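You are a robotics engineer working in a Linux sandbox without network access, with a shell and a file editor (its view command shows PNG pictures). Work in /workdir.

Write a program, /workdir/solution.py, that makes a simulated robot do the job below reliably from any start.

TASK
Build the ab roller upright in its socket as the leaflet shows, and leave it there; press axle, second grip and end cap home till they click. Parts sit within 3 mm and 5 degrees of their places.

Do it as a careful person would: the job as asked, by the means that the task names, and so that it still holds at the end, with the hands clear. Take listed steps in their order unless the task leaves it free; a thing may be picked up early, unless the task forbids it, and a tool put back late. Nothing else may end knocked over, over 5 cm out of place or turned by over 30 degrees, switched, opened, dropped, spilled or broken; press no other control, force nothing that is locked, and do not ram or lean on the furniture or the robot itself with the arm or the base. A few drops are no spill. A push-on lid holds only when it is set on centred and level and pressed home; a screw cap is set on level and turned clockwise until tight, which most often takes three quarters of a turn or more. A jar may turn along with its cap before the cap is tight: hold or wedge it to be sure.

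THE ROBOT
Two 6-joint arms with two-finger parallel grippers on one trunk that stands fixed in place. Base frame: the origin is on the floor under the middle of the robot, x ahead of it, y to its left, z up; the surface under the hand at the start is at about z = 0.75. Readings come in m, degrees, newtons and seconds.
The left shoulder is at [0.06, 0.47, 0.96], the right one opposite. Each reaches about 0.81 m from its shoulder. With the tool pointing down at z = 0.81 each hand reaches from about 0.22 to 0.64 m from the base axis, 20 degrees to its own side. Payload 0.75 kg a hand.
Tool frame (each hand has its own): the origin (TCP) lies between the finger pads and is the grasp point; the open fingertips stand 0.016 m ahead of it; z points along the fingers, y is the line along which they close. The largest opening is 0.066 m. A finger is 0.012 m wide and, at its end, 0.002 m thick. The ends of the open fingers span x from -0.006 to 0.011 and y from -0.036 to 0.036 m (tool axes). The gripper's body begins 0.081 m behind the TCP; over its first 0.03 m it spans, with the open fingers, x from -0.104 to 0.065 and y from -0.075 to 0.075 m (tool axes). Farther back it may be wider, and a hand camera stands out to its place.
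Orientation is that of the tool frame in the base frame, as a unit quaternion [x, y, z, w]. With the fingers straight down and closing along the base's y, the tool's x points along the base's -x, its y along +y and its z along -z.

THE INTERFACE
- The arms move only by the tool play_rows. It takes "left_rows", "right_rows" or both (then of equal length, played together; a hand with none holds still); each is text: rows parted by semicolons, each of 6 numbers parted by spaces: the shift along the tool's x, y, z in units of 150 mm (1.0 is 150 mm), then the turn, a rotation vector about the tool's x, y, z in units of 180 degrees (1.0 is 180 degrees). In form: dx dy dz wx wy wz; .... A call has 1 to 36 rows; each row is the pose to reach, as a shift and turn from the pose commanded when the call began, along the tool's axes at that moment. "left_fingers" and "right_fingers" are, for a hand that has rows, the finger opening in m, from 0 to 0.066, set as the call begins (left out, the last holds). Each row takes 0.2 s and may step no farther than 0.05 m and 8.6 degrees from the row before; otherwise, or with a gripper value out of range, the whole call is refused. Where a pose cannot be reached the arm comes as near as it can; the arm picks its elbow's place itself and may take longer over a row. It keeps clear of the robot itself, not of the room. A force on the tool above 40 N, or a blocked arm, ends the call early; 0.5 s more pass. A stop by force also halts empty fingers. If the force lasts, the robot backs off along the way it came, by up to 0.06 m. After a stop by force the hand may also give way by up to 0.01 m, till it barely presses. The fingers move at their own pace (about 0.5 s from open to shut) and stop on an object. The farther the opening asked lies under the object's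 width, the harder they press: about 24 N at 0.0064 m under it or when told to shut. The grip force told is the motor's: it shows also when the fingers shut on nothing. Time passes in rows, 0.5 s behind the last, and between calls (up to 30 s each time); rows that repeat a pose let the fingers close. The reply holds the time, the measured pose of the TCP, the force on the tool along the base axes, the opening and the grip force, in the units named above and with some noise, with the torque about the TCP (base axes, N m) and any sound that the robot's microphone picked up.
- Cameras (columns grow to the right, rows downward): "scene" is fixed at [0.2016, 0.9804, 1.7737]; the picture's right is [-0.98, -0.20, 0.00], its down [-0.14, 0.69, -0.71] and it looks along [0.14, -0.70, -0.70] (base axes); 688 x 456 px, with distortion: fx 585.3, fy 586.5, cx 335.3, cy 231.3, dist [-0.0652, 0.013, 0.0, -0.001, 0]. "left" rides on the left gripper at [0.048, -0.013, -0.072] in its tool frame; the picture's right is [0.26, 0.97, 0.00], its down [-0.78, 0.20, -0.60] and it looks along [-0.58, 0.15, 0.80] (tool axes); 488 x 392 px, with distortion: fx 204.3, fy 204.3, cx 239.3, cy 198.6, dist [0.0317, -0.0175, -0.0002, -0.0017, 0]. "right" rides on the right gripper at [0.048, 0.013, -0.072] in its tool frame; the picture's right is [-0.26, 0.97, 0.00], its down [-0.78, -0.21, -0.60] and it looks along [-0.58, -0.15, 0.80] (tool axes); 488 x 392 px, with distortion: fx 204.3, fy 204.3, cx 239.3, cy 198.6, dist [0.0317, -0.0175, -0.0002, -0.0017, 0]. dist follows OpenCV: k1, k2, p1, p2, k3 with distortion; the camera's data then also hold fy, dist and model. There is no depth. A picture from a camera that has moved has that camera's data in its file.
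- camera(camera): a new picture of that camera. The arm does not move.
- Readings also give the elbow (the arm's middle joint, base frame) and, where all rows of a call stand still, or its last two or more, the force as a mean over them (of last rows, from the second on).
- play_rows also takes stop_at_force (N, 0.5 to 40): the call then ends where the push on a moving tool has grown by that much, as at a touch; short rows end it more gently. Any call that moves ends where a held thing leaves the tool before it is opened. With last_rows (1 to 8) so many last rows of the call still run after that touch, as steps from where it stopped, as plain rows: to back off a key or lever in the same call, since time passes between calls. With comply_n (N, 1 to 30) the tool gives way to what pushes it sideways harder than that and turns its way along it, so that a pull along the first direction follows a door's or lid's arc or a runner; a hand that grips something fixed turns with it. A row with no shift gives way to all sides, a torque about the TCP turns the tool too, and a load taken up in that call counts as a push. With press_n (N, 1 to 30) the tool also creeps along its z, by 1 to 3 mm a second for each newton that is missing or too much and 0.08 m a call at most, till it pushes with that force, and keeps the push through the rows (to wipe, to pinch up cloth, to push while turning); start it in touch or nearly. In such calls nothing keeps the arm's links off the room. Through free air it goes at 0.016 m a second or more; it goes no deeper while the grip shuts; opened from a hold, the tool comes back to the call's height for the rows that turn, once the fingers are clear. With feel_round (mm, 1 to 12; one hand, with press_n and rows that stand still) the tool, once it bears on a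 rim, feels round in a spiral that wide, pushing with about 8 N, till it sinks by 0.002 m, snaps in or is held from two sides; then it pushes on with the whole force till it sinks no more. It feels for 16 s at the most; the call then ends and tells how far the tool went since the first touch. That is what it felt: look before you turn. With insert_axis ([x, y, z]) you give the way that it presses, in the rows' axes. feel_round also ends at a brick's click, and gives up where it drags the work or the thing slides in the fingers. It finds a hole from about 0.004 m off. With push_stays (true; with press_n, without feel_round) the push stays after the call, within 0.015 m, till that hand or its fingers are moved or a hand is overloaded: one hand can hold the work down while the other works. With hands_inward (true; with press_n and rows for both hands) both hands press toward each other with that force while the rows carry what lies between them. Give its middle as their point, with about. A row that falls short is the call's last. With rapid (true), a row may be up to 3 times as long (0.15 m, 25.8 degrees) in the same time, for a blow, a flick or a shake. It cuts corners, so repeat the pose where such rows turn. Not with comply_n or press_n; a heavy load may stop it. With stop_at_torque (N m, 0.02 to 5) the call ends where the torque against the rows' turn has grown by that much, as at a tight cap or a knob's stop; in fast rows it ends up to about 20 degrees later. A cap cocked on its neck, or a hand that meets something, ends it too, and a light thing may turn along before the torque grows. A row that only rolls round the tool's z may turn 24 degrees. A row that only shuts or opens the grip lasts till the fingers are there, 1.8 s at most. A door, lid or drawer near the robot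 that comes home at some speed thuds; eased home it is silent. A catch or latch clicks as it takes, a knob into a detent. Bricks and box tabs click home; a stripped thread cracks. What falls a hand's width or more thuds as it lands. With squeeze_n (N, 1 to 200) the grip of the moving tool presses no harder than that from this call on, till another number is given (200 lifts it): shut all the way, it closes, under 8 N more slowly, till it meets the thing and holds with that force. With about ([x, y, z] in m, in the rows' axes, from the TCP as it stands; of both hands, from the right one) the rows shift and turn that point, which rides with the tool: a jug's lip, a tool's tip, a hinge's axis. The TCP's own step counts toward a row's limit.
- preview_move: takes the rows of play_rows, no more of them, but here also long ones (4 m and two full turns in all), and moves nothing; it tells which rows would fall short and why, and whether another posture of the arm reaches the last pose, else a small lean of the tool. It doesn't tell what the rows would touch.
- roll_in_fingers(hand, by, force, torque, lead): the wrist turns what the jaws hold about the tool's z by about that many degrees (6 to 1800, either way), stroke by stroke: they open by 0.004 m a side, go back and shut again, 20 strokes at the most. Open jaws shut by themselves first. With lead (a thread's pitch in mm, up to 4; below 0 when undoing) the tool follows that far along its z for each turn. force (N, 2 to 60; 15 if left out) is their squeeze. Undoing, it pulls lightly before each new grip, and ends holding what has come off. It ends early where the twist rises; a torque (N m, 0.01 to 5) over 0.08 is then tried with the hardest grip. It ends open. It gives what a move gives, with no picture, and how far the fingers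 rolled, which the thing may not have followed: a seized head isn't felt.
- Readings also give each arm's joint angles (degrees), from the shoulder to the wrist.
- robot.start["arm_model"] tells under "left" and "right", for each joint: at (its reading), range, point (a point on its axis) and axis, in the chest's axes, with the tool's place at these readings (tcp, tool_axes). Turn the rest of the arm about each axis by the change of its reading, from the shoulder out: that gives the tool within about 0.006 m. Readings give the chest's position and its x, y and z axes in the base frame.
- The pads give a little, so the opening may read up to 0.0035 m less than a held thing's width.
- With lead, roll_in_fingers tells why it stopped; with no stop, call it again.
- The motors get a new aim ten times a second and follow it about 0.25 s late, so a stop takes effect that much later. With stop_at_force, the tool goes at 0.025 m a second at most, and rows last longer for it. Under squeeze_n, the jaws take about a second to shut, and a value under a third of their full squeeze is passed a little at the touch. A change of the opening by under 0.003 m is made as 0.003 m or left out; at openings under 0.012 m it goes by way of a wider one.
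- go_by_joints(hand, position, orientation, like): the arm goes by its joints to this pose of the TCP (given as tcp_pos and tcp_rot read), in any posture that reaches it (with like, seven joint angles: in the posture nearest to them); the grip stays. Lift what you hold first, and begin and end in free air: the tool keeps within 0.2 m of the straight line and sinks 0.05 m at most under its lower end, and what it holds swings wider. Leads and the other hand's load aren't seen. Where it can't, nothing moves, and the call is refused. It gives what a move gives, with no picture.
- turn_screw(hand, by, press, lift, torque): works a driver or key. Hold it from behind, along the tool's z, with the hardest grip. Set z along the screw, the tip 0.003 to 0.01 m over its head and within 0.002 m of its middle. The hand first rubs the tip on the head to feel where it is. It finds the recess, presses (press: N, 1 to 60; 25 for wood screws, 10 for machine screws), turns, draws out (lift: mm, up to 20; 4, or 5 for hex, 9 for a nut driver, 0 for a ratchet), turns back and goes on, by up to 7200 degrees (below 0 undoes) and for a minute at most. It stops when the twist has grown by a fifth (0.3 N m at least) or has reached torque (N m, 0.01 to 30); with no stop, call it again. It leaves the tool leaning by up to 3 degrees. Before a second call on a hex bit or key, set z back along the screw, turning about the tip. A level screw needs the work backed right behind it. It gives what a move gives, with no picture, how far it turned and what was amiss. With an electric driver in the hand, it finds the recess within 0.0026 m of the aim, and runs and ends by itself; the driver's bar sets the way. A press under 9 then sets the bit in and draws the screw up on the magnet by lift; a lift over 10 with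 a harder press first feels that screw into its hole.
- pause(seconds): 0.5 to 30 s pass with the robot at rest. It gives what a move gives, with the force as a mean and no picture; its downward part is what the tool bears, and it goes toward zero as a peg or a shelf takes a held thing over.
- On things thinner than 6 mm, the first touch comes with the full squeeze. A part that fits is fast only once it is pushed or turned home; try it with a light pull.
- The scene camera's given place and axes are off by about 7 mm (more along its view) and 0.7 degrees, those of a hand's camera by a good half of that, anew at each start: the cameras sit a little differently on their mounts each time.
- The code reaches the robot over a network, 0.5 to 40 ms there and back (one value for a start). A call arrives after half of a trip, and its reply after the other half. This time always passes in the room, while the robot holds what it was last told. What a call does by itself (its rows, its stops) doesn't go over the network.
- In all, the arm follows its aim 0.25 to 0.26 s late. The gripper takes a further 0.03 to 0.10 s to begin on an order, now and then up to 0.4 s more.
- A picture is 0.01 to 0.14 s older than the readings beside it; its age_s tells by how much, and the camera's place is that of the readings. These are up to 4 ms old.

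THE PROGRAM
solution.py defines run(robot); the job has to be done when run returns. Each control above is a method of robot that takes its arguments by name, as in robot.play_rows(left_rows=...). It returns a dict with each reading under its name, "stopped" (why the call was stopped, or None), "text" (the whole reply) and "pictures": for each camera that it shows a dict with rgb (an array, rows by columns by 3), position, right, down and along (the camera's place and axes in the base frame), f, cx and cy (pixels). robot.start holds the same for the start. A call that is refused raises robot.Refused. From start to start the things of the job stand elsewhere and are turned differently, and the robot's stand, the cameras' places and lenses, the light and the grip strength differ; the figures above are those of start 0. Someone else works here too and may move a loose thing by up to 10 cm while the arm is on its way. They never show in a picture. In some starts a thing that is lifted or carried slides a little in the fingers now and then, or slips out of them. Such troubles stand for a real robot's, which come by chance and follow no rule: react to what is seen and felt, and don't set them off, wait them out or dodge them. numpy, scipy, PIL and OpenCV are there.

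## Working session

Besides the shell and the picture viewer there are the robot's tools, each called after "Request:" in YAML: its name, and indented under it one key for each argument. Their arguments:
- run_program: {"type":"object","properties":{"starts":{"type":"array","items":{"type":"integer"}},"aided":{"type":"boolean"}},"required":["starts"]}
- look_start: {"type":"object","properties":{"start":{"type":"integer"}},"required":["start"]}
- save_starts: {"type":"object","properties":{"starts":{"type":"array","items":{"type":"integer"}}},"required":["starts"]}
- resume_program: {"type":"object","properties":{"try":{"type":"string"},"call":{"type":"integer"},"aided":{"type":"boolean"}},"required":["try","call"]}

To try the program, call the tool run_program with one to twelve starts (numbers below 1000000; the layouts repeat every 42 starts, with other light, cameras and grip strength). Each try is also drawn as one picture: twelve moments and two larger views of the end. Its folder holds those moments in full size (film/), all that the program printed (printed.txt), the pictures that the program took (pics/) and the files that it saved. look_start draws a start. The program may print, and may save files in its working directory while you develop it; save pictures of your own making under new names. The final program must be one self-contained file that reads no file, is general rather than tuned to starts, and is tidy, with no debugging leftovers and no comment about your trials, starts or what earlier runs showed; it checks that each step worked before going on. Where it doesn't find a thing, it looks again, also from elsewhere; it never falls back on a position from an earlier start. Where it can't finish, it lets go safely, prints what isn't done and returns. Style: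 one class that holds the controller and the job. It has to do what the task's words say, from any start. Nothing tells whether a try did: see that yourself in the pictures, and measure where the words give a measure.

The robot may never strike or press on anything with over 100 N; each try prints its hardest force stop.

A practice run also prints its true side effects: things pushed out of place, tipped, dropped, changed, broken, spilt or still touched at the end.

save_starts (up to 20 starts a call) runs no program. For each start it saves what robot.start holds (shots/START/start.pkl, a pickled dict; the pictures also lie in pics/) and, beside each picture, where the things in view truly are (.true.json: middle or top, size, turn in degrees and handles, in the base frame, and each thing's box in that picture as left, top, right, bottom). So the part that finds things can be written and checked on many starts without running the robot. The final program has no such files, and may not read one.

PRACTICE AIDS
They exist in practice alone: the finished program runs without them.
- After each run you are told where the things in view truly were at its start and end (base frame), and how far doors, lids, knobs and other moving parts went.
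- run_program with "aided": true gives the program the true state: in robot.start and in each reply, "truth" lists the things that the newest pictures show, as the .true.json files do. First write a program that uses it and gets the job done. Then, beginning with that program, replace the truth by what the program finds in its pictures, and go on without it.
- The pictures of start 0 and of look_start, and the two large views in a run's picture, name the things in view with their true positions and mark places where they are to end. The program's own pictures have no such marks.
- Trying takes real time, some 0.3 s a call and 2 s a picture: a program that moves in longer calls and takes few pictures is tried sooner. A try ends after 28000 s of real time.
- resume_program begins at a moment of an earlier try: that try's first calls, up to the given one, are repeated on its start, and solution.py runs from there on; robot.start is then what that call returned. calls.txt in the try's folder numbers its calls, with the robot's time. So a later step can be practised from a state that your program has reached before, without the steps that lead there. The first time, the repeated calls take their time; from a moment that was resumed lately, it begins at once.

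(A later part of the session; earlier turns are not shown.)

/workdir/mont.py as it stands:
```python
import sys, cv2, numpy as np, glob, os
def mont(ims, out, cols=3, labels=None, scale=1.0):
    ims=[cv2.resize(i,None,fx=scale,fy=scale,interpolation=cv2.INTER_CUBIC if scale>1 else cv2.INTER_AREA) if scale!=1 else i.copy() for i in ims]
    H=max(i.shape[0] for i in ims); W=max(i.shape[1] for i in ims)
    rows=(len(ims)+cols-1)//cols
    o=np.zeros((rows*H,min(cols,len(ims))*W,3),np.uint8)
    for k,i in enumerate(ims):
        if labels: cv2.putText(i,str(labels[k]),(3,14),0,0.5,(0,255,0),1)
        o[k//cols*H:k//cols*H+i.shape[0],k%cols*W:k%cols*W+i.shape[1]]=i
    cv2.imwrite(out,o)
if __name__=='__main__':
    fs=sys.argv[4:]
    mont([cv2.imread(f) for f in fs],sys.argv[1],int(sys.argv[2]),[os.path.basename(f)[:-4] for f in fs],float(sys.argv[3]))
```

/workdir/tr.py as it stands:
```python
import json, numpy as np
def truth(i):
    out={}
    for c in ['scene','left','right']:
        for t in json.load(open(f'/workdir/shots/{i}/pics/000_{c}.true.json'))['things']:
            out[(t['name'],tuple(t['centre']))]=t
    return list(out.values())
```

View /workdir/start0/pics/000_scene.png

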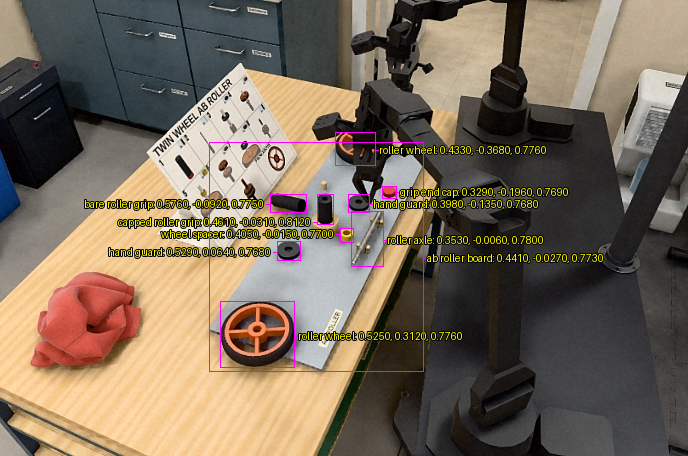

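```bash
cd /workdir && ls runs/008_start8/pics | grep png | head -20; python -c "
import pickle
L=pickle.load(open('runs/008_start8/log.pkl','rb'))
print(len(L))
for e in L[:6]:
    print(e[0], {k:(v if len(str(v))<60 else '...') for k,v in e[1].items()}, list(e[2].keys()))
print(L[1][2]['text'])
print(L[0][2]['arm_model']['left'])
"; cat an5.py | head -70
```

```text
000_left.png
000_right.png
000_scene.png
004_scene.png
006_right.png
009_right.png
011_right.png
013_right.png
015_right.png
018_right.png
020_right.png
022_right.png
025_right.png
027_right.png
029_right.png
032_right.png
034_right.png
037_right.png
039_right.png
042_right.png
157
start {} ['stopped', 'text', 't', 'left_tcp_pos', 'left_tcp_rot', 'left_ft_force', 'left_torque', 'left_opening', 'left_finger_force', 'left_joint angles', 'left_elbow', 'right_tcp_pos', 'right_tcp_rot', 'right_ft_force', 'right_torque', 'right_opening', 'right_finger_force', 'right_joint angles', 'right_elbow', 'chest position', 'chest axes', 'truth', 'pictures', 'arm_model']
play_rows {'left_rows': '...'} ['stopped', 'text', 't', 'left_tcp_pos', 'left_tcp_rot', 'left_ft_force', 'left_mean force', 'left_torque', 'left_opening', 'left_finger_force', 'left_joint angles', 'left_elbow', 'right_tcp_pos', 'right_tcp_rot', 'right_ft_force', 'right_mean force', 'right_torque', 'right_opening', 'right_finger_force', 'right_joint angles', 'right_elbow', "left joints allow a turn about the tool's z of", 'chest position', 'chest axes', 'truth', 'pictures']
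play_rows {'right_rows': '...'} ['stopped', 'text', 't', 'left_tcp_pos', 'left_tcp_rot', 'left_ft_force', 'left_mean force', 'left_torque', 'left_opening', 'left_finger_force', 'left_joint angles', 'left_elbow', 'right_tcp_pos', 'right_tcp_rot', 'right_ft_force', 'right_mean force', 'right_torque', 'right_opening', 'right_finger_force', 'right_joint angles', 'right_elbow', "right joints allow a turn about the tool's z of", 'chest position', 'chest axes', 'truth', 'pictures']
camera {'camera': 'scene'} ['stopped', 'text', 'taken', 'truth', 'pictures']
play_rows {'right_rows': '...', 'right_fingers': 0.0} ['stopped', 'text', 't', 'left_tcp_pos', 'left_tcp_rot', 'left_ft_force', 'left_mean force', 'left_torque', 'left_opening', 'left_finger_force', 'left_joint angles', 'left_elbow', 'right_tcp_pos', 'right_tcp_rot', 'right_ft_force', 'right_mean force', 'right_torque', 'right_opening', 'right_finger_force', 'right_joint angles', 'right_elbow', "right joints allow a turn about the tool's z of", 'chest position', 'chest axes', 'truth', 'pictures']
camera {'camera': 'right'} ['stopped', 'text', 'taken', 'truth', 'pictures']
t: 5.0
left_tcp_pos: [0.2507, 0.5496, 1.0452]
left_tcp_rot: [-0.196, 0.98, -0.011, -0.007]
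left_ft_force: [4.1, 1.5, 3.1]
left_mean force: [3.93, 1.47, 2.67]
left_torque: [-0.02, 0.18, 0.01]
left_opening: 0.0659
left_finger_force: 0.1
left_joint angles: [-23.8, -28.3, 0.0, 119.7, 1.1, 89.6, -1.2]
left_elbow: [-0.022, 0.434, 1.2519]
right_tcp_pos: [0.32, -0.1487, 1.0142]
right_tcp_rot: [-0.002, 1.0, -0.007, -0.004]
right_ft_force: [-0.2, -0.5, 0.6]
right_mean force: [-0.03, -0.51, 0.16]
right_torque: [0.03, 0.05, -0.01]
right_opening: 0.0659
right_finger_force: 0.0
right_joint angles: [51.1, 11.4, 0.0, 84.0, -0.1, 85.5, 50.8]
right_elbow: [0.134, -0.378, 1.2422]
left joints allow a turn about the tool's z of: [170.0, -170.0]
chest position: [-0.0, -0.0001, 0.96]
chest axes: [[1.0, 0.0, 0.0], [0.0, 1.0, 0.0], [0.0, 0.0, 1.0]]
{'at': [60.69, 17.81, 0.0, 63.26, 0.01, 99.84, 60.5], 'range': [[-175.0, 175.0], [-104.0, 70.0], [0.0, 0.0], [2.0, 178.0], [-175.0, 175.0], [-105.0, 126.0], [-175.0, 175.0]], 'point': [[0.06, 0.47, -0.0481], [0.06, 0.47, 0.0], [0.06, 0.47, 0.0], [0.1327, 0.3406, 0.2674], [0.2294, 0.1683, 0.2985], [0.2777, 0.0821, 0.314], [0.2769, 0.0836, 0.2093]], 'axis': [[0.0, 0.0, -1.0], [0.872, 0.4895, 0.0], [0.0, 0.0, 0.0], [0.872, 0.4895, 0.0], [-0.4836, 0.8614, -0.1552], [0.872, 0.4895, -0.0001], [0.0079, -0.0138, 0.9999]], 'slides': [False, False, False, False, False, False, False], 'tcp': [0.2762, 0.0849, 0.1143], 'tool_axes': [[-1.0, 0.0025, 0.0072], [0.0026, 0.9999, 0.0138], [-0.0071, 0.0138, -0.9999]]}
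import pickle
from vis0 import *
from scipy.optimize import least_squares
from mont import mont
np.set_printoptions(precision=2,suppress=True,linewidth=200)
V=[]
for i in range(40):
    d=pickle.load(open(f'shots/{i}/start.pkl','rb'))
    for h in ('left','right'):
        v=View(d['pictures'][h],h,(np.array(d[h+'_tcp_pos']),Rot.from_quat(d[h+'_tcp_rot']).as_matrix())); v.o=d[h+'_opening']; v.g=len(V); V.append(v)
for h in ('left','right'):
    S=[v for v in V if v.hand==h]
    print(h,np.mean([-v.tcp@v.tool for v in S],0)*1000,np.std([-v.tcp@v.tool for v in S],0)*1000,np.mean([v.tool for v in S],0).round(4).tolist(),np.std([v.tool for v in S],0).max(),np.ptp([v.f for v in S],axis=0),np.ptp([v.c for v in S],axis=0),np.min([v.dist for v in S],0),np.max([v.dist for v in S],0))
g=80
for st in (8,16,33):
    W=views_of(pickle.load(open(f'runs/008_start{st}/log.pkl','rb')))
    for h in ('left','right'):
        S=[v for v in W if v.hand==h]
        for v in S[2:6]: v.o=v.read[h+'_opening']; v.g=g; V.append(v)
        g+=1
v=V[1]
px=np.array([[[110,200],[155,176],[164,193],[134,305]],[[350,149],[296,142],[296,163],[365,305]]],float)
X=[]
for k,sg in enumerate((-1,1)):
    ray=np.c_[(px[k]-v.c)/v.f,np.ones(4)]@v.tool; e=-v.tcp@v.tool
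    P=e+ray*((sg*.033-e[1])/ray[:,1])[:,None]; X.append(P*[1,sg,1]-[0,.033,0])
X=np.mean(X,0); print(X*1000)
u=np.r_[np.linspace(0,.92,14),np.linspace(1.2,1.8,6),np.linspace(2.05,3,20)]
def pts(X,v,m):
    k=np.minimum(u.astype(int),2); f=(u-k)[:,None]; P=X[k]*(1-f)+X[k+1]*f; T=unit(X[k+1]-X[k])
    uv=[];n=[]
    for sg in (-1,1):
        Q=(P+[0,v.o/2,0])*[1,sg,1]-m[...,None,:3]
        a=v.pixel(Q@v.tool.T+v.tcp); t=unit(v.pixel((Q+1e-4*T*[1,sg,1])@v.tool.T+v.tcp)-a)
        uv.append(a); n.append(t[...,::-1]*[1,-1]*-sg)
    return np.concatenate(uv,-2),np.concatenate(n,-2)
M=np.zeros((g,3)); G=np.stack(np.meshgrid(*[np.arange(-.011,.0111,.001)]*3),-1).reshape(-1,3)
for v in V:
    if v.o>.06:
        uv,n=pts(X,v,G); sc=contrast(v.sample(uv-2.5*n),v.sample(uv+2.5*n),1).mean(1); M[v.g]=G[sc.argmax()]; v.sc=sc.max()
for reach in (6,5,3,2,2):
    obs=[]
    for v in V:
        uv,n=pts(X,v,M[v.g]); s=np.arange(-reach,reach+.01,.25); c=v.sample(uv[:,None]+s[:,None]*n[:,None]).max(-1)
        gr=c[:,4:]-c[:,:-4]; w=np.maximum(gr-.6*gr.max(1,keepdims=True),0)+1e-9; off=(w*s[2:-2]).sum(1)/w.sum(1)
        obs.append((uv+off[:,None]*n,n,gr.max(1)>.1))
    def res(x):
        Xx=x[:12].reshape(4,3); Mm=x[12:].reshape(-1,3)
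        return np.concatenate([((pts(Xx,v,Mm[v.g])[0]-q)*n).sum(1)*ok for v,(q,n,ok) in zip(V,obs)]+[Mm.ravel()/.01,(Xx-X).ravel()/.01,Mm.mean(0)/1e-4])
    x=np.r_[X.ravel(),M.ravel()]
    for it in range(2):
        r=res(x); J=np.stack([(res(x+1e-6*e)-r)/1e-6 for e in np.eye(len(x))],1); d=0*x
        for k in range(4):
            W=1/(1+((r+J@d)/max(.5,reach/4))**2); W[-3:]=1; d=-np.linalg.solve((J.T*W)@J,J.T@(W*r))
        x+=d
    X=x[:12].reshape(4,3); M=x[12:].reshape(-1,3); print(np.median(abs(r[r!=0])),(X*1000).round(2).tolist())
print(M.std(0)*1000,abs(M).max(0)*1000,M[0:80:2].mean(0)*1000,M[1:80:2].mean(0)*1000); print(M[80:]*1000)
```

```bash
cd /workdir && python mont.py v/m.png 3 1 runs/008_start8/pics/018_right.png runs/008_start8/pics/020_right.png runs/008_start8/pics/022_right.png runs/008_start16/pics/02[0-9]_right.png | head -3; python -c "
from tr import *
for i in (0,8):
  for t in truth(i): print({k:v for k,v in t.items() if k not in ('box',)})
"; cat an6.py | head -50
```

```text
{'name': 'hand guard', 'centre': [0.529, 0.064, 0.768], 'size': [0.054, 0.054, 0.012], 'yaw': -100.0, 'tilt': 0, 'foot_top_z': [0.762, 0.774]}
{'name': 'roller wheel', 'centre': [0.525, 0.312, 0.776], 'size': [0.151, 0.151, 0.028], 'yaw': 61.0, 'tilt': 0, 'foot_top_z': [0.762, 0.79]}
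{'name': 'wheel spacer', 'centre': [0.405, -0.015, 0.77], 'size': [0.032, 0.03, 0.016], 'yaw': 20.0, 'tilt': 0, 'foot_top_z': [0.762, 0.778]}
{'name': 'roller wheel', 'centre': [0.433, -0.368, 0.776], 'size': [0.151, 0.151, 0.028], 'yaw': -169.0, 'tilt': 0, 'foot_top_z': [0.762, 0.79]}
{'name': 'hand guard', 'centre': [0.398, -0.135, 0.768], 'size': [0.054, 0.054, 0.012], 'yaw': -122.0, 'tilt': 0, 'foot_top_z': [0.762, 0.774]}
{'name': 'roller axle', 'centre': [0.353, -0.006, 0.78], 'size': [0.016, 0.016, 0.187], 'yaw': 170.0, 'tilt': 90, 'foot_top_z': [0.771, 0.789]}
{'name': 'bare roller grip', 'centre': [0.576, -0.092, 0.775], 'size': [0.035, 0.033, 0.097], 'yaw': 69.0, 'tilt': 104, 'foot_top_z': [0.747, 0.804]}
{'name': 'grip end cap', 'centre': [0.329, -0.196, 0.769], 'size': [0.035, 0.035, 0.014], 'yaw': 61.0, 'tilt': 0, 'foot_top_z': [0.762, 0.776]}
{'name': 'capped roller grip', 'centre': [0.461, -0.031, 0.812], 'size': [0.035, 0.035, 0.1], 'yaw': -100.0, 'tilt': 0, 'foot_top_z': [0.762, 0.862]}
{'name': 'ab roller board', 'centre': [0.441, -0.027, 0.773], 'size': [0.74, 0.26, 0.046], 'yaw': -100.0, 'tilt': 0, 'foot_top_z': [0.75, 0.796]}
{'name': 'hand guard', 'centre': [0.496, 0.118, 0.768], 'size': [0.054, 0.054, 0.012], 'yaw': -92.0, 'tilt': 0, 'foot_top_z': [0.762, 0.774]}
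{'name': 'roller wheel', 'centre': [0.423, 0.327, 0.776], 'size': [0.151, 0.151, 0.028], 'yaw': 116.0, 'tilt': 0, 'foot_top_z': [0.762, 0.79]}
{'name': 'wheel spacer', 'centre': [0.379, -0.023, 0.77], 'size': [0.032, 0.03, 0.016], 'yaw': -140.0, 'tilt': 0, 'foot_top_z': [0.762, 0.778]}
{'name': 'roller wheel', 'centre': [0.436, -0.325, 0.776], 'size': [0.151, 0.151, 0.028], 'yaw': 26.0, 'tilt': 0, 'foot_top_z': [0.762, 0.79]}
{'name': 'hand guard', 'centre': [0.415, -0.09, 0.768], 'size': [0.054, 0.054, 0.012], 'yaw': -92.0, 'tilt': 0, 'foot_top_z': [0.762, 0.774]}
{'name': 'roller axle', 'centre': [0.332, 0.023, 0.78], 'size': [0.016, 0.016, 0.187], 'yaw': 178.0, 'tilt': 90, 'foot_top_z': [0.771, 0.789]}
{'name': 'bare roller grip', 'centre': [0.531, -0.113, 0.778], 'size': [0.035, 0.033, 0.097], 'yaw': -170.0, 'tilt': 90, 'foot_top_z': [0.762, 0.795]}
{'name': 'grip end cap', 'centre': [0.37, -0.153, 0.769], 'size': [0.035, 0.035, 0.014], 'yaw': 150.0, 'tilt': 0, 'foot_top_z': [0.762, 0.776]}
{'name': 'capped roller grip', 'centre': [0.443, 0.014, 0.812], 'size': [0.035, 0.035, 0.1], 'yaw': -92.0, 'tilt': 0, 'foot_top_z': [0.762, 0.862]}
{'name': 'ab roller board', 'centre': [0.423, 0.015, 0.773], 'size': [0.74, 0.26, 0.046], 'yaw': -92.0, 'tilt': 0, 'foot_top_z': [0.75, 0.796]}
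{'name': 'ab roller leaflet', 'centre': [0.727, -0.107, 0.883], 'size': [0.42, 0.193, 0.265], 'yaw': -106.0, 'tilt': 0, 'foot_top_z': [0.75, 1.015]}
import pickle
from vis0 import *
from tr import truth
from kin import rz,ry,SH
from scipy.optimize import least_squares
from mont import mont
np.set_printoptions(precision=2,suppress=True,linewidth=200)
S={m:[] for m in MAT+['board','table']}
for i in range(40):
    d=pickle.load(open(f'shots/{i}/start.pkl','rb')); T=truth(i); B=true_bodies(T); b=[t for t in T if 'board' in t['name']][0]
    for h in ('left','right'):
        v=View(d['pictures'][h],h,(np.array(d[h+'_tcp_pos']),Rot.from_quat(d[h+'_tcp_rot']).as_matrix()))
        v.free=cv2.erode(v.free,np.ones((35,35),np.uint8))
        if coarse(v,B)<.6: continue
        v.anchor([.01]*3+[.05]*3); o=fit([v],B,[v],(8,5,3,2),[x for x in B if x.kind!='axle'])
        if o is None or np.median(abs(o[0]))>.5: continue
        yy,xx=np.mgrid[0:392:2,0:488:2]; r=np.c_[(np.c_[xx.ravel(),yy.ravel()]-v.c)/v.f,np.ones(xx.size)]; uv=v.pixel(r); ray=unit(r)@v.R.T
        _,m=cast(B,v.t,ray); P=v.t+ray*((.762-v.t[2])/ray[:,2])[:,None]; l=(P-b['centre'])@rz(b['yaw']+90)
        m[(m==0)&(abs(l[:,0])<.12)&(abs(l[:,1])<.36)]=7; m[(m==0)&(l[:,0]>.145)&(l[:,0]<.17)&(abs(l[:,1])<.36)]=8
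        c=v.sample(uv.reshape(xx.shape+(2,))); vis=v.visible(uv).reshape(xx.shape); m=m.reshape(xx.shape)
        if (vis&(m==7)).sum()<50: continue
        wb=np.median(c[vis&(m==7)],0); ref=np.percentile(v.img.max(-1),80)
        for k,n in enumerate(MAT+['board','table']):
            M=(cv2.erode((m==k).astype(np.uint8),np.ones((2,2) if k==5 else (3,3),np.uint8))>0)&vis
            if M.sum()>4:
                a=cv2.cvtColor(c[M][None],cv2.COLOR_RGB2HSV)[0]; w=cv2.cvtColor((c[M]/wb)[None].astype(np.float32),cv2.COLOR_RGB2HSV)[0]
                a[:,0]=(a[:,0]+90)%360-90; w[:,0]=(w[:,0]+90)%360-90; a[:,2]/=ref
                S[n].append(np.percentile(np.c_[a,w],[15,50,85],axis=0))
for n in list(S)[1:]:
    A=np.array(S[n]); print(n,len(A),'lo',np.percentile(A[:,0],3,axis=0),'med',np.median(A[:,1],0),'hi',np.percentile(A[:,2],97,axis=0))
D=pickle.load(open('poses.pkl','rb'))
def res(x):
    o=[]
    for d in D:
        h=d['h']; q=np.array(d['read'][h+'_joint angles'])[[0,1,3,4,5,6]]*([1]*6 if h=='right' else [-1,1,1,-1,1,-1])
        A=rz(q[0]); F=A@ry(q[1]+q[2]); R=F@rz(q[3])@ry(q[4])@rz(q[5])
        o.append(SH[h]+x[0]*(A@ry(q[1]+x[3]))[:,2]+x[1]*F[:,2]+R@[x[4],x[5],x[2]]-d['read'][h+'_tcp_pos'])
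    return np.ravel(o)*1000
r=least_squares(res,[.306,.3,.2,11.2,0,0]); print(r.x.round(5).tolist(),r.fun.std())
for h in ('left','right'): print(np.std([-d['tcp']@d['tool'] for d in D if d['h']==h],0)*1000,np.mean([-d['tcp']@d['tool'] for d in D if d['h']==h],0)*1000)
ims=[]
for st in (8,16,33):
    L=pickle.load(open(f'runs/008_start{st}/log.pkl','rb')); V={v.i:v for v in views_of(L)}; b=[t for t in truth(st) if 'board' in t['name']][0]
    X,Y=np.meshgrid(np.arange(.3,-.16,-.001),np.arange(.25,-.25,-.001),indexing='ij'); P=np.stack([X,Y,0*X],-1)@rz(b['yaw']+90).T+[*b['centre'][:2],.782]
    st_=[]
    for d in D:
        if d['st']==st:
            v=V[d['i']]; v.R,v.t=d['R'],d['t']; uv=v.project(P); c=v.sample(uv); c[~v.visible(uv)]=np.nan; st_.append(c.astype(np.float16))
    im=(np.nan_to_num(np.nanmean(np.array(st_,np.float32),0))[...,::-1]*255).astype(np.uint8).copy()
    im[::50,::2]=0; im[::2,::50]=0
```

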